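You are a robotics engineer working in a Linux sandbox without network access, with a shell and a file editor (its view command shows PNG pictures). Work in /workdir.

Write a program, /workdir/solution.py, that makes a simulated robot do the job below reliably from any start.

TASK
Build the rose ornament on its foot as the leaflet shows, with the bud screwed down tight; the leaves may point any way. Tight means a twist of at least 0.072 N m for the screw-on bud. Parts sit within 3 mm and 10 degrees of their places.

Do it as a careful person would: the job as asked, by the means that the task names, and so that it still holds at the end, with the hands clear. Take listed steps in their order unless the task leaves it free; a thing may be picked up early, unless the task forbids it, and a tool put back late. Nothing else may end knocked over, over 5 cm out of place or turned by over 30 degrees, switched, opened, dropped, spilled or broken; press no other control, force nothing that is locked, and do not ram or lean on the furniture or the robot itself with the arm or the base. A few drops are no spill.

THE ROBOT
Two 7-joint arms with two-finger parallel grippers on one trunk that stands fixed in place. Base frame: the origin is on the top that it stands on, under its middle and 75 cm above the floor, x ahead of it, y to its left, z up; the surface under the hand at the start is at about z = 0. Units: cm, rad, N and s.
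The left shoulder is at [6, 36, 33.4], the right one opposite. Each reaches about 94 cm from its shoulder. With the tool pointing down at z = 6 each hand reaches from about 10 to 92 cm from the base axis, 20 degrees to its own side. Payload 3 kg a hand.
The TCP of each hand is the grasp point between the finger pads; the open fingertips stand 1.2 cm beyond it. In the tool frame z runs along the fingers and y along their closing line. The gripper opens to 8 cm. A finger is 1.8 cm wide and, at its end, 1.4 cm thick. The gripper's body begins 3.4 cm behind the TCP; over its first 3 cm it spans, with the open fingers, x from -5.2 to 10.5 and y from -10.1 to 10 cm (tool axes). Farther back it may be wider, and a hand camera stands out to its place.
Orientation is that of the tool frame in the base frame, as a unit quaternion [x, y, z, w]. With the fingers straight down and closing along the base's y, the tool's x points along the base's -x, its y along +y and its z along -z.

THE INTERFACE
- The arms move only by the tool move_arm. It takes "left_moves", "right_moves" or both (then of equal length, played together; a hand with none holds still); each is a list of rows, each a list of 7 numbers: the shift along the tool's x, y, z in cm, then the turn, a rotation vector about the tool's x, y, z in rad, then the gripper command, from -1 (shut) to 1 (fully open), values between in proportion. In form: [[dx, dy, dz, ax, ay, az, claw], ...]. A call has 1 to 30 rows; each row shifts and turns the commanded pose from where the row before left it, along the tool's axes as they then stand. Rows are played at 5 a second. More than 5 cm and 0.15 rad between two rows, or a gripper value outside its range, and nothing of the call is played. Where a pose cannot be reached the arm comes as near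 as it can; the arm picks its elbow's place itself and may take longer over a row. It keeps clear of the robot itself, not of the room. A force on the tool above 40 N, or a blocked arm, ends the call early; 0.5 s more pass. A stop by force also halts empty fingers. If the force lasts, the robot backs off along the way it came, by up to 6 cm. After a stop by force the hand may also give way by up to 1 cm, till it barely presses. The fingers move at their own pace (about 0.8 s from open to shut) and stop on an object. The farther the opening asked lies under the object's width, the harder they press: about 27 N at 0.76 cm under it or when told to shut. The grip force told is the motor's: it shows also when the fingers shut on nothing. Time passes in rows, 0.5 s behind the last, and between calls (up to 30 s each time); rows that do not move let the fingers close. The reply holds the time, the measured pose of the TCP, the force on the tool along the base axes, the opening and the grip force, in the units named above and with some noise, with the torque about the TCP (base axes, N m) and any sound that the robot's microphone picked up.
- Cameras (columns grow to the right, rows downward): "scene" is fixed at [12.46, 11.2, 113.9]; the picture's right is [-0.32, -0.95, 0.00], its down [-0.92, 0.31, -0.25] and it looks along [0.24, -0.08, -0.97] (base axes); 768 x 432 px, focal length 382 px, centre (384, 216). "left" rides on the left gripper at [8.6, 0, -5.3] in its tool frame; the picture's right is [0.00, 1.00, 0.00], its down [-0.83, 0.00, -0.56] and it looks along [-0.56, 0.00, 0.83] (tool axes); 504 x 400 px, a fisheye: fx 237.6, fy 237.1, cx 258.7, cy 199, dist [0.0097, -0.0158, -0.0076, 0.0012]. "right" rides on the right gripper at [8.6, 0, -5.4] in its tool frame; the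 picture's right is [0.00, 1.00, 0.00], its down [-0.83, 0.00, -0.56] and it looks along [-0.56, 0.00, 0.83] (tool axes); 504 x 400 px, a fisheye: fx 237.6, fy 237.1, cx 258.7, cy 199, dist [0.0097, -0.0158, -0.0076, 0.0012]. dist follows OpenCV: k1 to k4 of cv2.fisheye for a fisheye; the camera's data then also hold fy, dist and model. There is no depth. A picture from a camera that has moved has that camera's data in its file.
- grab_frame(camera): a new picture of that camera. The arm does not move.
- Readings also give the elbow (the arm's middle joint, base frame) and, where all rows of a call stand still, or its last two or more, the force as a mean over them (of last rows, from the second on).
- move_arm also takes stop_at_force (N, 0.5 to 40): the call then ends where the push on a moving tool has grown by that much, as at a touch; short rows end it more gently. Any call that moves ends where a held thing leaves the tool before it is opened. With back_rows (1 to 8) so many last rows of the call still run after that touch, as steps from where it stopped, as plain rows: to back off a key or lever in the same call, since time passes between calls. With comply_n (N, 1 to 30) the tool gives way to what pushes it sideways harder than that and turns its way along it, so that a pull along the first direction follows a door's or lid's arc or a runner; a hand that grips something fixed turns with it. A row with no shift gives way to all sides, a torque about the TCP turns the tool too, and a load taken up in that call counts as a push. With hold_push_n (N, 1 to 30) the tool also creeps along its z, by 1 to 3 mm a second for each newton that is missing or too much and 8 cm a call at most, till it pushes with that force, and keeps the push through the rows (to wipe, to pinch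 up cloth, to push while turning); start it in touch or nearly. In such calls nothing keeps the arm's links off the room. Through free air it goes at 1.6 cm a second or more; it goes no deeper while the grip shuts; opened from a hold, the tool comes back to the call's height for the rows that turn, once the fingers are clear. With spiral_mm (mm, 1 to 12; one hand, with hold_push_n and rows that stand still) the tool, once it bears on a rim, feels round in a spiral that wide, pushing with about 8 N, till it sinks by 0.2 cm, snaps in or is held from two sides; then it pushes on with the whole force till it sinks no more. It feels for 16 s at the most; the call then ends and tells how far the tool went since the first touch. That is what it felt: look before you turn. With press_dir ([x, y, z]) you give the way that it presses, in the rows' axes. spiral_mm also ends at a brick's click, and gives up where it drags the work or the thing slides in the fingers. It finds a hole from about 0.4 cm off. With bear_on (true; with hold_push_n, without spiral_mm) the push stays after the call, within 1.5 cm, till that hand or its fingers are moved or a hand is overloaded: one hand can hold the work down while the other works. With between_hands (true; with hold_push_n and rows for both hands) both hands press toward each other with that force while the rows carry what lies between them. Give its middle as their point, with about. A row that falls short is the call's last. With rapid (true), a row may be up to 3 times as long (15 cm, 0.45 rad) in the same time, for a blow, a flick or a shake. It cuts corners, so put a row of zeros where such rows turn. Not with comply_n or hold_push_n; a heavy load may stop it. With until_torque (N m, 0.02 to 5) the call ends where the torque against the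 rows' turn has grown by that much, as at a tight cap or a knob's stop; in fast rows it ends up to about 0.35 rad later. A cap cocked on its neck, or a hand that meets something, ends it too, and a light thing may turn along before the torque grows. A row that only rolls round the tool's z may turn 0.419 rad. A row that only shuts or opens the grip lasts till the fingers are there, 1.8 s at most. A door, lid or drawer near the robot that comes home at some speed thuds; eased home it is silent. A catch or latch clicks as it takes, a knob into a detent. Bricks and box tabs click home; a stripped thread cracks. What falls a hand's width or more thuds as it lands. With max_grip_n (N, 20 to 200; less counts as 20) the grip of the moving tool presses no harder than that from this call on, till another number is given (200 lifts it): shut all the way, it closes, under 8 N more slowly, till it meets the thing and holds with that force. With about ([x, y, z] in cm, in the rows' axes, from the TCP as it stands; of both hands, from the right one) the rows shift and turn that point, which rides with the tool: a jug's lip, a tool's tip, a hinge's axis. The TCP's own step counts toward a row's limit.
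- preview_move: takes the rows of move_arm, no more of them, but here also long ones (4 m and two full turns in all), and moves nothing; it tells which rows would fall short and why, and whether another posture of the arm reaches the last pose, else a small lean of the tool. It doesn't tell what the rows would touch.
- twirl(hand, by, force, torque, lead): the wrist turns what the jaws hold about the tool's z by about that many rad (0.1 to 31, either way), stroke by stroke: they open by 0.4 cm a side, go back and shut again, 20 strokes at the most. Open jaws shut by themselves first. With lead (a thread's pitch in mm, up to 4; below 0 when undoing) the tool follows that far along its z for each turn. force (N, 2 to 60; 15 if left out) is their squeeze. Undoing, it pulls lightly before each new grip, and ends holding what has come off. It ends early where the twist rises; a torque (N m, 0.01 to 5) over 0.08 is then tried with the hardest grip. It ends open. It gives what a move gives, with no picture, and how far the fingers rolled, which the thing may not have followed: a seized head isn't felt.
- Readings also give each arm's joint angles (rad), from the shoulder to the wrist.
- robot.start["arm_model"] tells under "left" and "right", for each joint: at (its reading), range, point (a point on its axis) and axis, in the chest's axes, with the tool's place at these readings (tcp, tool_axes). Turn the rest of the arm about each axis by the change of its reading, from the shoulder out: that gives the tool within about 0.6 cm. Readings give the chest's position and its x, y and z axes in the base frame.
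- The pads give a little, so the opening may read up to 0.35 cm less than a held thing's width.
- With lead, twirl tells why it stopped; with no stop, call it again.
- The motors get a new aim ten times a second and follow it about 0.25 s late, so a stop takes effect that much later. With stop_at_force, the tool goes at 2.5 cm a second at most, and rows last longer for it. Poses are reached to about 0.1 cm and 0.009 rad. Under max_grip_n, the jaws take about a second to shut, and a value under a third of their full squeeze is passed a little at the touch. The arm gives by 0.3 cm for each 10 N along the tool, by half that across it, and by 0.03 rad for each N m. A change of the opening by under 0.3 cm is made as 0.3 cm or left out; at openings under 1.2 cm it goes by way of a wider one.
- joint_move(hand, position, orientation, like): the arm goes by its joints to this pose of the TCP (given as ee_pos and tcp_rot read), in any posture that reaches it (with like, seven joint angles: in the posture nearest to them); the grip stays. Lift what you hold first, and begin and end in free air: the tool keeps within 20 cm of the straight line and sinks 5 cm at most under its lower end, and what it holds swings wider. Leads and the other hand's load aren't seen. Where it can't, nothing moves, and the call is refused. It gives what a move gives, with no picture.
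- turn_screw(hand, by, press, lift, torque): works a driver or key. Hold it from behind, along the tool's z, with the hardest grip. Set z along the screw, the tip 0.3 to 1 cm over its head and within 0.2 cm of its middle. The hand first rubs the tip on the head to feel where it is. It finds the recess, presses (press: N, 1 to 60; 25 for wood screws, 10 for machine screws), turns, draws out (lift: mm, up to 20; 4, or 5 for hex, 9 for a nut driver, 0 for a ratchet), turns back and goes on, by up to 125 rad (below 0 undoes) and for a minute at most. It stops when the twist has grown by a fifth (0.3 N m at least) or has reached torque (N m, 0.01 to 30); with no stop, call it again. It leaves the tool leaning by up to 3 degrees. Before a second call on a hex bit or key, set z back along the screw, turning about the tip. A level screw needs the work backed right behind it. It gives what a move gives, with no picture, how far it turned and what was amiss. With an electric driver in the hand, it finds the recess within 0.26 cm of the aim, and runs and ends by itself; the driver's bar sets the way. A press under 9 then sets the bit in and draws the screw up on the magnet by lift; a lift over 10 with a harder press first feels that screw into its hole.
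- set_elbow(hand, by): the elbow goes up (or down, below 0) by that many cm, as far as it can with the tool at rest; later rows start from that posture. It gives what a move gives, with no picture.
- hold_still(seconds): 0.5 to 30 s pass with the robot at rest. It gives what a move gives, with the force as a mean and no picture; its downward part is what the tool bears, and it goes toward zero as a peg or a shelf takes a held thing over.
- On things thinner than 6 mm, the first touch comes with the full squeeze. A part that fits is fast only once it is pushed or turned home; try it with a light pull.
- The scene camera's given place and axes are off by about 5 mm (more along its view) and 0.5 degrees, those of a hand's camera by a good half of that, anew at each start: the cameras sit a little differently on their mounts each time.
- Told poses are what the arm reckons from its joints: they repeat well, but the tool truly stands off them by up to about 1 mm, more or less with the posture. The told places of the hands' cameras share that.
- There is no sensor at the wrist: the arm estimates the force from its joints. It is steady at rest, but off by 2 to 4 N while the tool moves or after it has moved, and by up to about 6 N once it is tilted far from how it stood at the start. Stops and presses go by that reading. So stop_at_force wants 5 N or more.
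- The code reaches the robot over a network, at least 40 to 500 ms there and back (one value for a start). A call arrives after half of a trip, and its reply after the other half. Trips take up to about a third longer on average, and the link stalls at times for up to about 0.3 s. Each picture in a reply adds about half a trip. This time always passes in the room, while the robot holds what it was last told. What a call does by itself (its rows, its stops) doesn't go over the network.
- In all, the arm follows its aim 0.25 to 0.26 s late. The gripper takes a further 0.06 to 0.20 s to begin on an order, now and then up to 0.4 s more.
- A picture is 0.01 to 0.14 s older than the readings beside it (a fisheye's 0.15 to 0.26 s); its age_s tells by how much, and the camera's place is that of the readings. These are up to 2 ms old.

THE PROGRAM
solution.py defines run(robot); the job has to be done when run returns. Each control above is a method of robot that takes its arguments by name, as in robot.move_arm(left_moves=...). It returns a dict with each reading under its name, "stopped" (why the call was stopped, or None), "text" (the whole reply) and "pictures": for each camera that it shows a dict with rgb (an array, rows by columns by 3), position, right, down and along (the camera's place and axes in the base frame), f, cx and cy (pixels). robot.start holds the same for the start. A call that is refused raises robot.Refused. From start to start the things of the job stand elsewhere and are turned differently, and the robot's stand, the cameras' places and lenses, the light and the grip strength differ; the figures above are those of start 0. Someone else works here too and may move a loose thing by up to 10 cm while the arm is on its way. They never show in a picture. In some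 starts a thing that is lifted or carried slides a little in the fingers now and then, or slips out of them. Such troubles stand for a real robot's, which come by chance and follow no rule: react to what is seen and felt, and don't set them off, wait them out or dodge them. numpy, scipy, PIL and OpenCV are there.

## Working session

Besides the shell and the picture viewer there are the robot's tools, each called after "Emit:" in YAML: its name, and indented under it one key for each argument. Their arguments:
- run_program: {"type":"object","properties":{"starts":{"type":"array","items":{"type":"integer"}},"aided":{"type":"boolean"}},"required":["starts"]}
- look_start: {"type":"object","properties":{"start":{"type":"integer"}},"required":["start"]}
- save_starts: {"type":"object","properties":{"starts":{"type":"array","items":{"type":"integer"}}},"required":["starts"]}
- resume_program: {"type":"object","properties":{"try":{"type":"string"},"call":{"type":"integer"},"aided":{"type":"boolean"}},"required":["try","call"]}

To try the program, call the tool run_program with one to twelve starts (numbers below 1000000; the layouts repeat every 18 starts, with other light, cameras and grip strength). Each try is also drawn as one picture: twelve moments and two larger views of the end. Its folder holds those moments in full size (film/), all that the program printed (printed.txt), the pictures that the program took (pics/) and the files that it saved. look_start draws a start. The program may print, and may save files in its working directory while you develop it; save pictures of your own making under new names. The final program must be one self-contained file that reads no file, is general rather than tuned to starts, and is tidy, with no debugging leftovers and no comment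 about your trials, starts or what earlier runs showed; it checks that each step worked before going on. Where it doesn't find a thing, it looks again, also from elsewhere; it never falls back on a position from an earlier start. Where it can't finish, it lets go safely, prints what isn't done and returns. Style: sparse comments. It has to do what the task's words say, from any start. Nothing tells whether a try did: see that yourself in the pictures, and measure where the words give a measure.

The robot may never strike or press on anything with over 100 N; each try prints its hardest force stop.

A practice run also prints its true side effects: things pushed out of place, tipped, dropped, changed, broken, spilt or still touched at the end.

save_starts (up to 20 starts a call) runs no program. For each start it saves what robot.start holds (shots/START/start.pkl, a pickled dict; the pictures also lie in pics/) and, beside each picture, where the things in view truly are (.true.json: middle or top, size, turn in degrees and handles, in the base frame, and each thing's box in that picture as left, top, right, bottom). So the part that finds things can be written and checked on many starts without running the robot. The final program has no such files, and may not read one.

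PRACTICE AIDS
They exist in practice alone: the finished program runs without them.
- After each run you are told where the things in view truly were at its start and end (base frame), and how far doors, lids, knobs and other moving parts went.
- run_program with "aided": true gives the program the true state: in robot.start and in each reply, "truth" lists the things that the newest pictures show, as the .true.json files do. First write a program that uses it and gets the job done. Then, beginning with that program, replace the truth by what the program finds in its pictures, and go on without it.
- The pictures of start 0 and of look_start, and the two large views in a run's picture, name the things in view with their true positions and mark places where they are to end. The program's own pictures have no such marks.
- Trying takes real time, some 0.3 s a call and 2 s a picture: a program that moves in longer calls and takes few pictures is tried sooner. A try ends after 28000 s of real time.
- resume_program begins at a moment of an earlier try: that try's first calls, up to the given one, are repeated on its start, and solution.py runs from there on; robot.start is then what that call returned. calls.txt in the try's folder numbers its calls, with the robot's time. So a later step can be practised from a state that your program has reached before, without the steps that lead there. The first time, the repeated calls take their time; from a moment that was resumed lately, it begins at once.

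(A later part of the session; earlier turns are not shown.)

```bash
cd /workdir && wc -l runs/018_start0/log.txt && tail -n +81 runs/018_start0/log.txt | cut -c1-220 | head -90
```

```text
260 runs/018_start0/log.txt
plan_pick ['short sleeve']  t=0 call 231 cpu 33
  -> left kind (1.9, 25) hover 15 q [1.16 0.63 0.   1.62 0.42 1.14 0.85]
   fit#50 take<add short sleeve v[47] 0.83 moved 0.05/0.0 err [ 0.02 -0.   -0.07] tilt 0/0
  call 240 move_arm play<jaws<take<add [ 24.44 -25.59   2.7 ] F[1.8, -1.6, -1.7] M[0.22, 0.16, 0.04] w2.23  []
   fit#51 in_hand<take short sleeve v[48] 0.84 moved 0.01/0.1 err [-0.05  0.01 -0.03] tilt 0/0
   fit#52 in_hand<take short sleeve v[48] 0.87 moved 0.03/0.8 err [-0.06  0.02 -0.01] tilt 1/0
   fit#53 in_hand<put_on short sleeve v[49] 0.84 moved 0.02/0.1 err [-0.05  0.03  0.01] tilt 0/0
   fit#54 in_hand<put_on short sleeve v[49] 0.87 moved 0.06/1.4 err [-0.06  0.04  0.05] tilt 1/0
   fit#55 fit_ornament<track_foot foot v[49] 0.81 moved 0.25/0.0 err [-0.2  -0.07 -0.  ] tilt 0/0 dyaw -0
thread ['left', 'short sleeve']  t=408 call 248 cpu 35
  call 250 move_arm play<line<feel<thread [21.54 -1.93 17.47] F[2.1, 0.5, -0.1] M[0.12, -0.04, 0.05] w2.23 stopped in row 11 (left hand): the force on the tool changed by as much as was asked; the commanded pose now l []
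  -> bottom z
   fit#56 fit_ornament<track_foot foot v[50] 0.85 moved 0.25/0.0 err [0.11 0.05 0.  ] tilt 0/0 dyaw -0
   fit#57 seated<add short sleeve v[50] 0.70 moved 0.04/0.1 err [ 0.04  0.02 -0.03] tilt 0/0
add ['sepal star']  t=0 call 257 cpu 35
   fit#58 best_rest<inspect sepal star v[51, 52] 0.82 moved 0.24/1.0 err [ 0.03 -0.05  0.14] tilt 1/0 dyaw 0
   fit#59 best_rest<inspect sepal star v[51, 52] 0.69 moved 0.33/4.0 err [ 0.03 -0.06  0.83] tilt 180/0 dyaw 0
plan_pick ['sepal star']  t=0 call 266 cpu 36
  -> right kind (2.3, 0) hover 15 q [ 1.26  0.22 -0.    2.31 -0.02  0.61 -0.08]
   fit#60 take<add sepal star v[53] 0.76 moved 0.05/0.0 err [-0.01 -0.02  0.14] tilt 1/0 dyaw 0
  call 273 move_arm play<line<feel<take [22.15 13.91  3.47] F[0.8, 0.9, 1.0] M[-0.14, -0.28, 0.05] w4.21 stopped in row 11 (right hand): the force on the tool changed by as much as was asked; the commanded pose now  []
  call 274 move_arm play<jaws<take<add [22.17 13.96  3.5 ] F[0.7, 0.3, -0.4] M[-0.09, -0.34, -0.01] w2.88  []
   fit#61 in_hand<take sepal star v[54] 0.72 moved 0.07/0.5 err [0.05 0.04 0.12] tilt 1/0 dyaw -1
   fit#62 in_hand<take sepal star v[54] 0.90 moved 0.24/1.0 err [ 0.07  0.18 -0.01] tilt 0/0 dyaw -1
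   fit#63 in_hand<put_on sepal star v[55] 0.79 moved 0.02/0.1 err [-0.07 -0.06  0.02] tilt 0/1 dyaw -0
   fit#64 in_hand<put_on sepal star v[55] 0.82 moved 0.07/0.2 err [-0.11 -0.04 -0.01] tilt 0/1 dyaw -0
   fit#65 fit_ornament<track_foot foot v[55] 0.74 moved 0.16/0.0 err [-0.13 -0.   -0.  ] tilt 0/0 dyaw -0
thread ['right', 'sepal star']  t=465 call 282 cpu 36
  -> bottom z
   fit#66 fit_ornament<track_foot foot v[56] 0.82 moved 0.23/0.0 err [-0.17 -0.22  0.  ] tilt 0/0 dyaw -0
   fit#67 seated<add sepal star v[56] 0.82 moved 0.06/2.6 err [-0.11 -0.15  0.04] tilt 0/0 dyaw -0
add ['large cup']  t=0 call 289 cpu 37
   fit#68 best_rest<inspect large cup v[57, 58] 0.83 moved 0.38/24.3 err [ 0.02 -0.    0.13] tilt 1/0 dyaw -0
   fit#69 best_rest<inspect large cup v[57, 58] 0.84 moved 0.37/0.1 err [-0.02  0.02 -0.02] tilt 0/0 dyaw -0
   fit#70 best_rest<inspect large cup v[57, 58] 0.83 moved 0.38/23.8 err [ 0.02 -0.    0.13] tilt 1/0 dyaw -0
plan_pick ['large cup']  t=0 call 296 cpu 37
  -> right kind (1, 0) hover 15 q [ 1.12  0.62  0.07  1.88 -0.05  0.09 -1.6 ]
   fit#71 take<add large cup v[59] 0.63 moved 0.06/0.0 err [-0.02  0.07 -0.02] tilt 0/0 dyaw -0
  call 305 move_arm play<jaws<take<add [33.65 33.32  5.29] F[1.1, 0.1, 0.9] M[-0.16, 0.05, 0.03] w0.43  []
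   fit#72 in_hand<take large cup v[60] 0.13 moved 0.08/0.4 err [ 0.05 -0.06  0.07] tilt 0/2 dyaw -3
   fit#73 in_hand<take large cup v[60] 0.66 moved 0.12/3.6 err [-0.12  0.07  0.13] tilt 2/2 dyaw -0
   fit#74 in_hand<put_on large cup v[61] 0.83 moved 0.07/0.3 err [ 0.17 -0.13  0.05] tilt 0/0 dyaw -0
   fit#75 in_hand<put_on large cup v[61] 0.84 moved 0.08/0.3 err [ 0.16 -0.12  0.06] tilt 0/0 dyaw -0
   fit#76 fit_ornament<track_foot foot v[61] 0.76 moved 0.24/0.0 err [ 0.08 -0.06 -0.  ] tilt 0/0 dyaw -0
thread ['right', 'large cup']  t=519 call 315 cpu 39
  -> bottom z
   fit#77 fit_ornament<track_foot foot v[62] 0.77 moved 0.23/0.0 err [-0.17  0.07  0.  ] tilt 0/0 dyaw 0
   fit#78 seated<add large cup v[62] 0.81 moved 0.10/2.4 err [-0.01 -0.05  0.19] tilt 0/0 dyaw 0
add ['medium cup']  t=0 call 323 cpu 40
   fit#79 best_rest<inspect medium cup v[63, 64] 0.85 moved 0.17/23.8 err [ 0.02 -0.02  0.15] tilt 1/0 dyaw -0
   fit#80 best_rest<inspect medium cup v[63, 64] 0.85 moved 0.17/0.0 err [ 0.04 -0.06  0.02] tilt 0/0 dyaw 0
   fit#81 best_rest<inspect medium cup v[63, 64] 0.85 moved 0.17/24.3 err [ 0.03 -0.02  0.15] tilt 1/0 dyaw -0
   fit#82 best_rest<inspect medium cup v[63, 64] 0.35 moved 2.91/51.5 err [-0.73 -0.15  0.89] tilt 100/0 dyaw -24
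   fit#83 best_rest<inspect medium cup v[63, 64] 0.28 moved 2.35/39.6 err [-0.34 -0.73  1.4 ] tilt 87/0 dyaw -2
   fit#84 best_rest<inspect medium cup v[63, 64] 0.22 moved 2.74/52.9 err [ 0.03 -0.67  1.  ] tilt 101/0 dyaw 19
   fit#85 best_rest<inspect medium cup v[63, 64] 0.17 moved 1.10/14.0 err [ 0.19 -0.69  1.86] tilt 169/0 dyaw -12
   fit#86 best_rest<inspect medium cup v[63, 64] 0.17 moved 0.96/9.6 err [ 0.13 -0.82  1.61] tilt 170/0 dyaw 27
   fit#87 best_rest<inspect medium cup v[63, 64] 0.21 moved 0.61/16.9 err [ 0.16 -0.55  1.52] tilt 165/0 dyaw -15
plan_pick ['medium cup']  t=0 call 336 cpu 43
  -> left kind (1, 0) hover 15 q [1.13 0.66 0.01 1.7  0.39 0.47 0.75]
   fit#88 take<add medium cup v[65] 0.87 moved 0.09/0.2 err [-0.05 -0.07  0.03] tilt 0/0 dyaw 0
  call 346 move_arm play<jaws<take<add [ 36.14 -32.36   5.25] F[-1.8, 0.7, 0.7] M[-0.09, -0.16, 0.08] w0.47  []
   fit#89 in_hand<take medium cup v[66] 0.82 moved 0.11/1.3 err [-0.   -0.01  0.11] tilt 1/1 dyaw -1
   fit#90 in_hand<take medium cup v[66] 0.89 moved 0.14/1.9 err [-0.01  0.02  0.13] tilt 1/1 dyaw -0
   fit#91 in_hand<put_on medium cup v[67] 0.79 moved 0.02/0.6 err [0.06 0.09 0.04] tilt 1/1 dyaw -1
   fit#92 in_hand<put_on medium cup v[67] 0.81 moved 0.06/0.8 err [0.04 0.11 0.03] tilt 1/1 dyaw -1
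   fit#93 fit_ornament<track_foot foot v[67] 0.79 moved 0.14/0.0 err [-0.02  0.12  0.  ] tilt 0/0 dyaw -0
thread ['left', 'medium cup']  t=591 call 355 cpu 44
  -> bottom z
   fit#94 fit_ornament<track_foot foot v[68] 0.74 moved 0.05/0.0 err [-0.02  0.04  0.  ] tilt 0/0 dyaw -0
   fit#95 seated<add medium cup v[68] 0.87 moved 0.04/0.6 err [ 0.03  0.06 -0.03] tilt 0/0 dyaw -0
add ['small cup']  t=0 call 362 cpu 45
   fit#96 best_rest<inspect small cup v[69, 70] 0.78 moved 0.29/24.5 err [-0.08  0.    0.05] tilt 0/0 dyaw -2
   fit#97 best_rest<inspect small cup v[69, 70] 0.78 moved 0.28/0.9 err [-0.09 -0.    0.05] tilt 0/0 dyaw -1
   fit#98 best_rest<inspect small cup v[69, 70] 0.76 moved 0.27/22.3 err [-0.1  -0.01  0.05] tilt 0/0 dyaw -1
   fit#99 best_rest<inspect small cup v[69, 70] 0.29 moved 1.20/24.9 err [ 0.14 -0.5   0.82] tilt 164/0 dyaw -14
   fit#100 best_rest<inspect small cup v[69, 70] 0.39 moved 1.22/25.2 err [-0.19 -0.22  1.11] tilt 163/0 dyaw 9
   fit#101 best_rest<inspect small cup v[69, 70] 0.35 moved 1.08/24.9 err [-0.04 -0.43  0.94] tilt 166/0 dyaw -33
   fit#102 best_rest<inspect small cup v[69, 70] 0.39 moved 0.46/15.3 err [-0.11 -0.23  0.37] tilt 96/0 dyaw -7
   fit#103 best_rest<inspect small cup v[69, 70] 0.39 moved 1.11/25.6 err [-0.18 -0.06  0.38] tilt 98/0 dyaw -2
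   fit#104 best_rest<inspect small cup v[69, 70] 0.26 moved 1.10/16.2 err [-0.03 -0.13  0.63] tilt 77/0 dyaw -15
plan_pick ['small cup']  t=0 call 370 cpu 46
  -> left kind (1, 0) hover 15 q [ 0.46 -0.2  -0.    2.83  0.32  0.63 -0.73]
   fit#105 take<add small cup v[71] 0.78 moved 0.10/0.4 err [-0.07 -0.1   0.05] tilt 0/0 dyaw -1
  call 378 move_arm play<jaws<take<add [35.54 18.8   4.99] F[-0.9, -1.8, 0.1] M[0.1, -0.2, 0.0] w0.43  []
   fit#106 in_hand<take small cup v[72] 0.79 moved 0.06/0.9 err [-0.05 -0.06  0.01] tilt 1/1 dyaw -1
   fit#107 in_hand<take small cup v[72] 0.82 moved 0.07/1.9 err [-0.04 -0.07 -0.01] tilt 1/1 dyaw -0
   fit#108 in_hand<put_on small cup v[73] 0.78 moved 0.02/0.5 err [-0.06  0.13  0.07] tilt 0/1 dyaw -2
   fit#109 in_hand<put_on small cup v[73] 0.82 moved 0.03/1.0 err [-0.08  0.12  0.05] tilt 0/1 dyaw -1
   fit#110 fit_ornament<track_foot foot v[73] 0.72 moved 0.10/0.0 err [-0.13  0.11 -0.  ] tilt 0/0 dyaw -0
```

```bash
cd /workdir && wc -l src/*.py x_dev.py && cat src/k_job.py
```

```text
   95 src/a_geo.py
  101 src/b_kin.py
  126 src/c_cam.py
  173 src/d_rig.py
  155 src/e_shape.py
  161 src/f_fit.py
   30 src/g_parts.py
  119 src/h_survey.py
   82 src/i_grasp.py
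  169 src/j_table.py
  353 src/k_job.py
   84 x_dev.py
 1648 total


Pick = namedtuple("Pick", "hand grasp posture hover")
NEAR = 3.5


class Job:
    """Builds the rose, part by part."""

    def __init__(self, robot):
        self.rig = Rig(robot)
        self.table = Table(self.rig)
        self.way_out = dict.fromkeys(HANDS, ())
        self.held = None
        self.failed = []

    def go(self, hand, *way, **options):
        if not self.rig.line(hand, *way, **options):
            raise Trouble("the %s hand did not get there: %s" % (hand, self.rig.reading["stopped"]))

    def feel(self, hand, goal, step=0.3):
        """Goes gently toward the goal until something is in the way. Returns how much was left to go."""
        left = gap(self.rig.tool(hand), goal)[0]
        for _ in range(4):
            self.rig.line(hand, goal, step=step, stop_at_force=6)
            before, left = left, gap(self.rig.tool(hand), goal)[0]
            if not self.rig.reading["stopped"] or left < 0.15 or before - left < 0.2:
                break
        return left

    def leave(self, hand):
        way, self.way_out[hand] = self.way_out[hand], ()
        if len(way):
            self.go(hand, *way)

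    def placings(self, name, G, opening):
        """For each turn on the stem: the part's pose at height zero, and how far down the hand can take it."""
        table = self.table
        yaws = np.arange(5) * FIFTH if SHAPES[name].fold == 5 else np.arange(0, 360, 20) * DEG
        seats = np.array([table.foot @ pose(rot(yaw * Z)) for yaw in yaws])
        if name in WALLS:
            return seats, np.full(len(seats), SEAT[name] + 0.1)
        heights = np.array([19, 18, 16.8]) if name == "bud" else np.append(np.arange(18, SEAT[name] + 0.3, -0.6), SEAT[name] + 0.1)
        tools = np.array([at_height(seats, z) @ G for z in heights])
        points = table.points(without=name)[::2]
        clear = (hand_gap(tools, opening, points) > 0.25) & (hand_bottom(tools, opening) > 2)
        count = np.logical_and.accumulate(clear, 0).sum(0)
        lowest = np.append(np.inf, heights)[count]
        good = lowest <= (heights[-1] if name == "bud" else SHOULDER - 1.2)
        return seats[good], lowest[good]

    def over(self, seats, G):
        """The tool's poses with the part just over the ornament, and a little off from there."""
        above = at_height(seats, self.table.top() + 1.5) @ G
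        return above, shifted(backed(above, 4), 2.5 * Z)

    def plan_place(self, hand, name, G, placings):
        """The easiest of the placings: its cost, the posture to begin in, the part's pose and its lowest height."""
        rig, (seats, lowest) = self.rig, placings
        if not len(seats):
            return np.inf, None, None, None
        above, ready = self.over(seats, G)
        down = at_height(seats, lowest) @ G
        q, found = rig.arms[hand].postures(ready)
        passed, good = rig.follow(hand, q, [above, (above + down) / 2, down])
        cost = rig.effort(hand, q) + rig.arms[hand].strain(passed[:, -1]) + 0.05 * (lowest - SEAT[name])
        cost[~(found & good) | (rig.clearance(hand, passed[:, -1], True, True) < 0.5)] = np.inf
        if name == "leaf collar" and "bud" in self.table.loose:
            toward = middle_of("bud", self.table.loose["bud"][0][1]) - self.table.on_axis(2)
            cost += 20 * (seats[:, :3, 0] @ unit(toward)) ** 2 / np.linalg.norm(toward)
        i = cost.argmin()
        return cost[i], q[i], seats[i], lowest[i]

    def pickings(self, name, T):
        """Every grasp of the part at T that the hand has room for, as (cost, pick), the easiest first."""
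        rig, table = self.rig, self.table
        lowest = apply(T, SHAPES[name].points)[:, 2].min()
        floor = BOARD if lowest > 0.5 else 0.0
        parts, clutter = (points[np.linalg.norm(points - T[:3, 3], axis=1) < 36]
                          for points in (table.points(without=name)[::2], table.clutter))
        options = []
        for U, grasp in itertools.product(same_poses(name, T), GRASPS[name]):
            tool = U @ grasp.tool
            if tool[2, 2] > -0.5:
                continue
            back = max(0, floor + 0.3 - hand_bottom(tool, grasp.opening)) / -tool[2, 2]
            if back > (0.75 if grasp.width > 1 else 0.3):
                continue
            tool = backed(tool, back)
            near = backed(tool, NEAR)
            way = np.array([tool, backed(tool, NEAR / 2), near] + [shifted(P, z * Z) for P in (tool, near) for z in (3, 7, 12)])
            room = min(hand_gap(way, grasp.opening, parts).min(), hand_gap(way[:3], grasp.opening, clutter).min() + 0.5)
            if room > 0.2:
                cost = grasp.cost + max(0, 1.5 - room) ** 2 + 0.5 * back + abs(tool[2, 1]) * (grasp.width > 1) * abs(T[2, 2] < 0.7)
                cost += sum(2 for F in self.failed if np.all(np.less(gap(F, tool), (1.5, 0.3))))
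                options.append((cost, grasp._replace(tool=inv(T) @ tool), tool))
        if not options:
            return []
        costs, tools = np.array([option[0] for option in options]), np.array([option[2] for option in options])
        picks = []
        for hand in HANDS:
            arm, todo = rig.arms[hand], np.ones(len(tools), bool)
            for height in (15, table.top() + 8):
                near = backed(tools, NEAR)
                hover = at_height(near, np.maximum(height, near[:, 2, 3] + 2))
                q, found = arm.postures(hover)
                passed, good = rig.follow(hand, q, [(hover + near) / 2, near, tools, at_height(tools, hover[:, 2, 3])])
                total = costs + rig.effort(hand, q) + arm.strain(passed[:, 2])
                good &= found & todo & np.isfinite(total) & (rig.clearance(hand, passed[:, 2], True, True) > 0.3)
                picks += [(total[i], Pick(hand, options[i][1], q[i], hover[i, 2, 3])) for i in np.flatnonzero(good)]
                todo &= ~good
        return sorted(picks, key=first)

    def plan_pick(self, name, T):
        """The easiest grasp with which the part can also be put on the stem."""
        nominal = {grasp.kind: grasp for grasp in GRASPS[name]}
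        placings, costs, best = {}, {}, (np.inf, None)
        for cost, pick in self.pickings(name, T):
            if cost >= best[0]:
                break
            grasp = nominal[pick.grasp.kind]
            if grasp.kind not in placings:
                placings[grasp.kind] = self.placings(name, grasp.tool, grasp.opening)
            key = pick.hand, grasp.kind
            if key not in costs:
                costs[key] = self.plan_place(pick.hand, name, grasp.tool, placings[grasp.kind])[0]
            if cost + costs[key] < best[0]:
                best = cost + costs[key], pick
        return best[1]

    def take(self, name, T, pick):
        """Grips the part and lifts it. Returns the tool's pose in the part's axes."""
        rig, table, shape = self.rig, self.table, SHAPES[name]
        hand, grasp = pick.hand, pick.grasp
        self.failed.append(T @ grasp.tool)
        rig.use(hand)
        rig.travel(hand, pick.posture)
        rig.jaws(hand, grasp.opening)
        self.way_out[hand] = [rig.tool(hand)]
        near = backed(T @ grasp.tool, NEAR)
        if self.feel(hand, near, 0.5) > 0.5:
            raise Trouble("something is in the way to the %s" % name)
        spread = (0.3, 0.3, 0.04, 0.01, 0.01, 0.1)
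        U, score = fit(shape, T, [rig.look(hand)], (8, 5, 3, 2, 2), spread, table.bodies(without=name))
        if score < 0.55 or gap(T, U)[0] > 0.7:
            self.failed.pop()
            raise Trouble("the %s has been moved" % name)
        goal = U @ grasp.tool
        self.way_out[hand] = [backed(goal, NEAR), *self.way_out[hand]]
        self.go(hand, backed(goal, NEAR - 0.5))
        if self.feel(hand, goal) > 0.7:
            raise Trouble("the fingers can't get round the %s" % name)
        self.held = hand, name, rig.tool(hand), grasp.opening
        width = rig.jaws(hand, 0, max_grip_n=20)
        if abs(width - grasp.width) > 0.6:
            self.let_go()
            raise Trouble("the fingers missed the %s" % name)
        tool = rig.tool(hand)
        G = inv(U) @ tool
        del table.loose[name]
        table.refresh()
        rig.load[hand] = apply(inv(G), shape.cloud[::1 + len(shape.cloud) // 60])
        self.go(hand, shifted(tool, 1.5 * Z), step=0.5)
        self.go(hand, at_height(tool, pick.hover), step=2)
        self.failed.pop()
        return self.in_hand(hand, name, G, rig.look(hand))

    def in_hand(self, hand, name, G, view):
        """How the part now sits in the hand."""
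        shape, expected = SHAPES[name], view.tool @ inv(G)
        T, score = fit(shape, expected, [view], (5, 3, 2, 2), KNOWN)
        U, freer = fit(shape, expected, [view], (14, 9, 6, 3, 2, 2), (0.8, 0.8, 0.8, 0.3, 0.3, 0.3))
        if freer > score + 0.08:
            T, score = U, freer
        if score < 0.55:
            raise Trouble("the %s does not sit in the hand as it should" % name)
        return inv(T) @ view.tool

    def let_go(self, opening=None):
        hand, _, _, wide = self.held
        self.rig.jaws(hand, opening or wide)
        self.held = self.rig.load[hand] = None

    def put_on(self, name, pick, G):
        """Threads the held part on the stem and lets it go. Returns its pose then."""
        rig, table, hand = self.rig, self.table, pick.hand
        cost, q, seat, lowest = self.plan_place(hand, name, G, self.placings(name, G, pick.grasp.opening))
        if not np.isfinite(cost):
            raise Trouble("the %s can't be put on as it is held" % name)
        turn = inv(table.foot) @ seat
        self.way_out[hand] = ()
        rig.travel(hand, q)
        view = rig.look(hand)
        G = self.in_hand(hand, name, G, view)
        if not table.track_foot(view, [(SHAPES[name], view.tool @ inv(G))]):
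            raise Trouble("the foot has been moved")
        above, ready = self.over(table.foot @ turn, G)
        self.way_out[hand] = [above, ready]
        self.go(hand, above, step=1.5)
        seat = self.thread(hand, name, table.foot @ turn, G, lowest)
        tool = rig.tool(hand)
        out = backed(tool, 3.0 * (name in WALLS))
        self.way_out[hand] = [out, at_height(out, max(ready[2, 3], table.top() + 10))]
        self.let_go(1.4 if name in WALLS else None)
        self.leave(hand)
        return at_height(seat, SEAT[name])

    def thread(self, hand, name, seat, G, lowest):
        """Lowers the part on the stem, feeling for the hole and for the flats. Returns its pose at height zero."""
        rig = self.rig
        asides = [r * heading(a) for r, n in ((0.2, 6), (0.4, 10)) for a in np.arange(n) * 2 * math.pi / n]
        twists = [sign * angle * DEG for angle in (7, 14, 21, 28, 35) for sign in (1, -1)]
        aside, twist, start = np.zeros(3), 0.0, STEM_TOP + 0.4
        while True:
            aim = shifted(seat, aside) @ pose(rot(twist * Z))
            self.go(hand, at_height(aim, start) @ G, step=0.5)
            self.feel(hand, at_height(aim, lowest) @ G, 0.25)
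            reached = (rig.tool(hand) @ inv(G))[2, 3]
            if reached > STEM_TOP - 0.25 and asides:
                aside = asides.pop(0)
            elif name == "bud" and reached <= STEM_TOP - 0.25 or reached < max(lowest + 0.25, SHOULDER - 0.8):
                self.table.foot = shifted(self.table.foot, aside) @ pose(rot(twist * Z))
                return aim
            elif SHAPES[name].fold == 5 and twists:
                twist, start = twists.pop(0), SHOULDER + 0.4
            else:
                raise Trouble("the %s does not go on the stem" % name)
            self.go(hand, shifted(rig.tool(hand), 0.5 * Z), step=0.5)

    def seated(self, name, T, tolerance=0.25):
        """Looks whether the part sits at T on the stem, and if so counts it to the ornament."""
        table, shape, views = self.table, SHAPES[name], []
        offset = inv(table.foot) @ T
        table.loose[name] = [(0, T)]
        table.refresh()
        for _ in range(2):
            views.append(table.glance(middle_of(name, T), (17, 21, 26), (30, 42), apart=views))
            table.track_foot(views[-1], [(shape, T)])
            T = table.foot @ offset
            yaws = (0, -20, 20, -45, 45, 90) if name == "leaf collar" else (0,)
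            spread = (0.1, 0.1, 1, 0.03, 0.03, 0.4)
            fits = [fit(shape, T @ pose(rot(yaw * DEG * Z)), views, (8, 5, 3, 2, 2), spread, table.ornament()) for yaw in yaws]
            U, score = max(fits, key=itemgetter(1))
            if score > 0.6 and abs(U[2, 3] - T[2, 3]) < tolerance:
                del table.loose[name]
                table.built[name] = at_height(inv(table.foot) @ U, T[2, 3])
                table.refresh()
                return True
        del table.loose[name]
        return False

    def add(self, name):
        T = self.table.inspect(name)
        pick = self.plan_pick(name, T)
        if pick is None:
            raise Trouble("there is no way to grip the %s" % name)
        T = self.put_on(name, pick, self.take(name, T, pick))
        if not self.seated(name, at_height(T, 17.0) if name == "bud" else T, 0.4 if name == "bud" else 0.25):
            raise Trouble("the %s is not in its place" % name)

    def screw(self):
        """Screws the bud down from above, then tightens it while pressing the foot to the table."""
        rig, table = self.rig, self.table
        grip = table.on_axis(table.built["bud"][2, 3] + 5.0)
        tools = np.array([pose(rot(yaw * DEG * Z) @ DOWN, grip) for yaw in range(0, 360, 20)])
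        options = []
        for hand in HANDS:
            q, found = rig.arms[hand].postures(backed(tools, 6))
            middle = (rig.arms[hand].low[6] + rig.arms[hand].high[6]) / 2
            cost = np.where(found, rig.effort(hand, q) + 0.5 * (q[:, 6] - middle) ** 2, np.inf)
            options += [(c, hand, posture, tool) for c, posture, tool in zip(cost, q, tools)]
        cost, hand, q, tool = min(options, key=first)
        if not np.isfinite(cost):
            raise Trouble("no hand gets over the bud")
        rig.use(hand)
        rig.travel(hand, q)
        rig.jaws(hand, 5)
        if not table.track_foot(rig.look(hand)):
            raise Trouble("the foot has been moved")
        tool[:2, 3] = table.foot[:2, 3]
        self.go(hand, backed(tool, 4))
        self.way_out[hand] = [backed(tool, 8)]
        if self.feel(hand, tool) > 0.4:
            raise Trouble("the fingers can't get round the bud")
        for _ in range(4):
            rig.reading = rig.robot.twirl(hand=hand, by=14, force=15, torque=0.06, lead=1.4)
            if rig.reading["stopped"]:
                break
        tight = self.tighten(hand, at_height(tool, SEAT["bud"] + 5.1))
        self.leave(hand)
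        del table.built["bud"]
        if not self.seated("bud", pose(None, table.on_axis(SEAT["bud"]))) or not tight:
            raise Trouble("the bud is not screwed down")

    def tighten(self, hand, tool):
        rig = self.rig
        still = [[0] * 6 + [-1]]
        for _ in range(12):
            rig.jaws(hand, 4.6)
            self.go(hand, tool, step=1.0)
            if abs(rig.jaws(hand, 0, max_grip_n=45) - 3.0) > 0.5:
                break
            rig.play(hand, still * 8, hold_push_n=12)
            before = rig.reading[hand + "_moment"][2]
            stopped = not rig.play(hand, [[0, 0, 0, 0, 0, 0.05, -1]] * 30, hold_push_n=12, until_torque=0.22)
            twist = rig.robot.hold_still(seconds=0.6)[hand + "_moment"][2] - before
            if stopped and twist > 0.14:
                rig.jaws(hand, 5)
                return True
        rig.jaws(hand, 5)
        return False

    def recover(self):
        """Puts back what is held and takes the hands out of the work."""
        rig = self.rig
        if self.held:
            hand, name, origin, wide = self.held
            if rig.opening(hand) > 0.12 and rig.load[hand] is not None:
                self.leave(hand)
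                hover = at_height(origin, 18)
                if gap(at_height(rig.tool(hand), 18), hover)[0] > 1:
                    rig.travel(hand, rig.arms[hand].postures([hover])[0][0])
                self.feel(hand, origin, 0.5)
                self.way_out[hand] = [backed(rig.tool(hand), NEAR), at_height(backed(origin, NEAR), 18)]
            self.let_go()
        for hand in HANDS:
            self.leave(hand)

    def attempt(self, step, *arguments):
        for _ in range(6):
            try:
                return step(*arguments)
            except Trouble as trouble:
                print("Trouble:", trouble)
                self.recover()
                self.table.survey()
        raise Trouble("too many tries")

    def run(self):
        rig, table = self.rig, self.table
        for hand in HANDS:
            self.go(hand, at_height(rig.tool(hand), 42))
        table.survey()
        for name in SEAT:
            self.attempt(self.add, name)
        self.attempt(self.screw)
        for hand in HANDS:
            rig.use(hand)
        print("The rose is built and its bud is tight.")


def run(robot):
    Job(robot).run()
```

```bash
cd /workdir && tail -n +171 runs/018_start0/log.txt | grep -v "best_rest" | cut -c1-200 | head -90
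```

```text
thread ['left', 'small cup']  t=637 call 386 cpu 47
  -> bottom z
   fit#111 fit_ornament<track_foot foot v[74] 0.81 moved 0.02/0.0 err [-0.09  0.08 -0.  ] tilt 0/0 dyaw -0
   fit#112 seated<add small cup v[74] 0.86 moved 0.05/0.7 err [-0.08  0.08  0.05] tilt 0/0 dyaw -0
add ['bud']  t=0 call 393 cpu 47
   fit#114 inspect<add bud v[75, 76] 0.73 moved 0.01/0.3 err [0.01 0.18 0.02] tilt 90/89
   fit#115 inspect<add bud v[75, 76] 0.73 moved 0.15/1.4 err [ 0.01 -0.06  0.02] tilt 90/89
plan_pick ['bud']  t=0 call 402 cpu 48
Trouble: there is no way to grip the bud
recover []  t=0 call 402 cpu 48
survey []  t=0 call 402 cpu 48
   fit#116 fit_ornament<find_foot foot v[81, 80, 78, 77] 0.68 moved 0.23/0.0 err [-0.16 -0.14  0.  ] tilt 0/0 dyaw -0
   fit#117 fit_ornament<find_foot foot v[81, 80, 78, 77] 0.67 moved 0.44/0.0 err [-0.16 -0.14  0.  ] tilt 0/0 dyaw -0
   fit#118 fit_ornament<find_foot foot v[81, 80, 82, 83] 0.10 moved 0.28/0.0 err [-20.01 -28.24  -0.  ] tilt 0/0 dyaw -0
add ['bud']  t=0 call 435 cpu 52
   fit#120 inspect<add bud v[84, 85] 0.77 moved 0.02/0.3 err [-0.02 -0.03  0.02] tilt 90/89
   fit#121 inspect<add bud v[84, 85] 0.76 moved 0.13/2.5 err [ 0.    0.22 -0.05] tilt 92/89
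plan_pick ['bud']  t=0 call 446 cpu 52
Trouble: there is no way to grip the bud
recover []  t=0 call 446 cpu 53
survey []  t=0 call 446 cpu 53
   fit#122 fit_ornament<find_foot foot v[90, 91, 86, 87] 0.68 moved 0.01/0.0 err [-0.15 -0.13  0.  ] tilt 0/0 dyaw -0
   fit#123 fit_ornament<find_foot foot v[90, 91, 86, 87] 0.66 moved 0.47/0.0 err [-0.18 -0.16 -0.  ] tilt 0/0 dyaw -0
   fit#124 fit_ornament<find_foot foot v[91, 92, 93, 90] 0.20 moved 0.27/0.0 err [-19.84 -28.03  -0.  ] tilt 0/0 dyaw -0
   fit#125 fit_ornament<find_foot foot v[91, 87, 90, 86] 0.22 moved 0.41/0.0 err [-20.62   1.91  -0.  ] tilt 0/0 dyaw -0
add ['bud']  t=0 call 477 cpu 56
   fit#128 inspect<add bud v[94, 95] 0.74 moved 0.01/0.0 err [ 0.01 -0.01  0.02] tilt 90/89
   fit#129 inspect<add bud v[94, 95] 0.72 moved 0.09/1.3 err [0.01 0.21 0.02] tilt 90/89
plan_pick ['bud']  t=0 call 488 cpu 57
Trouble: there is no way to grip the bud
recover []  t=0 call 488 cpu 57
survey []  t=0 call 488 cpu 57
   fit#130 fit_ornament<find_foot foot v[98, 96, 99, 97] 0.63 moved 0.01/0.0 err [-0.15 -0.13  0.  ] tilt 0/0 dyaw -0
   fit#131 fit_ornament<find_foot foot v[98, 96, 99, 97] 0.63 moved 0.47/0.0 err [-0.19 -0.15  0.  ] tilt 0/0 dyaw -0
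   fit#132 fit_ornament<find_foot foot v[98, 99, 97] 0.10 moved 0.47/0.0 err [-20.64 -26.45  -0.  ] tilt 0/0 dyaw -0
   fit#133 fit_ornament<find_foot foot v[97, 96, 99] 0.15 moved 0.07/0.0 err [-20.12  43.57  -0.  ] tilt 0/0 dyaw -0
add ['bud']  t=0 call 508 cpu 59
   fit#135 inspect<add bud v[100, 101] 0.77 moved 0.01/0.2 err [ 0.01  0.24 -0.23] tilt 91/89
   fit#136 inspect<add bud v[100, 101] 0.76 moved 0.13/8.3 err [-0.02  0.01 -0.2 ] tilt 89/89
plan_pick ['bud']  t=0 call 519 cpu 60
Trouble: there is no way to grip the bud
recover []  t=0 call 519 cpu 60
survey []  t=0 call 519 cpu 60
   fit#137 fit_ornament<find_foot foot v[106, 107, 102, 103] 0.67 moved 0.02/0.0 err [-0.13 -0.13  0.  ] tilt 0/0 dyaw -0
   fit#138 fit_ornament<find_foot foot v[106, 107, 102, 103] 0.68 moved 0.04/0.0 err [-0.12 -0.13  0.  ] tilt 0/0 dyaw -0
   fit#139 fit_ornament<find_foot foot v[107, 106, 108, 104] 0.15 moved 0.36/0.0 err [-19.89 -28.8    0.  ] tilt 0/0 dyaw -0
   fit#140 fit_ornament<find_foot foot v[103, 104, 105, 102] 0.18 moved 0.16/0.0 err [-19.95  43.15   0.  ] tilt 0/0 dyaw -0
add ['bud']  t=0 call 548 cpu 63
   fit#142 inspect<add bud v[109, 110] 0.76 moved 0.02/3.2 err [ 0.01  0.27 -0.22] tilt 91/89
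   fit#143 inspect<add bud v[109, 110] 0.75 moved 0.14/3.5 err [-0.02  0.04 -0.18] tilt 89/89
plan_pick ['bud']  t=0 call 559 cpu 64
Trouble: there is no way to grip the bud
recover []  t=0 call 559 cpu 64
survey []  t=0 call 559 cpu 64
   fit#144 fit_ornament<find_foot foot v[116, 115, 111, 112] 0.67 moved 0.05/0.0 err [-0.11 -0.08  0.  ] tilt 0/0 dyaw -0
   fit#145 fit_ornament<find_foot foot v[116, 115, 111, 112] 0.66 moved 0.53/0.0 err [-0.14 -0.1  -0.  ] tilt 0/0 dyaw -0
   fit#146 fit_ornament<find_foot foot v[116, 117, 115, 111] 0.20 moved 0.32/0.0 err [-19.9  -28.35  -0.  ] tilt 0/0 dyaw -0
   fit#147 fit_ornament<find_foot foot v[116, 117, 115, 111] 0.19 moved 0.25/0.0 err [-20.68 -31.14   0.  ] tilt 0/0 dyaw -0
add ['bud']  t=0 call 587 cpu 68
   fit#149 inspect<add bud v[118, 119] 0.77 moved 0.00/0.6 err [ 0.03  0.22 -0.08] tilt 93/89
   fit#150 inspect<add bud v[118, 119] 0.77 moved 0.25/2.6 err [ 0.01 -0.01  0.02] tilt 90/89
plan_pick ['bud']  t=0 call 597 cpu 68
Trouble: there is no way to grip the bud
recover []  t=0 call 597 cpu 69
survey []  t=0 call 597 cpu 69
   fit#151 fit_ornament<find_foot foot v[122, 120, 123, 124] 0.67 moved 0.08/0.0 err [-0.03 -0.07  0.  ] tilt 0/0 dyaw -0
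   fit#152 fit_ornament<find_foot foot v[122, 120, 123, 124] 0.66 moved 0.34/0.0 err [-0.06 -0.04  0.  ] tilt 0/0 dyaw -0
   fit#153 fit_ornament<find_foot foot v[122, 123, 124, 121] 0.13 moved 1.02/0.0 err [-20.89 -26.26   0.  ] tilt 0/0 dyaw -0
   fit#154 fit_ornament<find_foot foot v[122, 123, 124, 121] 0.10 moved 0.08/0.0 err [-20.46 -30.17  -0.  ] tilt 0/0 dyaw -0
Traceback (most recent call last):
  File "solution.py", line 1643, in run
    _run(Spy(robot))
    ~~~~^^^^^^^^^^^^
  File "solution.py", line 1564, in run
    Job(robot).run()
    ~~~~~~~~~~~~~~^^
  File "solution.py", line 1556, in run
    self.attempt(self.add, name)
    ~~~~~~~~~~~~^^^^^^^^^^^^^^^^
  File "solution.py", line 1548, in attempt
    raise Trouble("too many tries")
<run_path>.Trouble: too many tries
END t=0 cpu 71 {'foot': ([21.7, -1.9, 8.7], 71.0, 0, 0.0), 'long sleeve': ([21.6, -2.0, 4.8], -125.0, 0, 2.8), 'leaf collar': ([21.6, -1.9, 7.8], -3.0, 0, 6.8), 'short sleeve': ([21.6, -1.9, 9.8], 127
```

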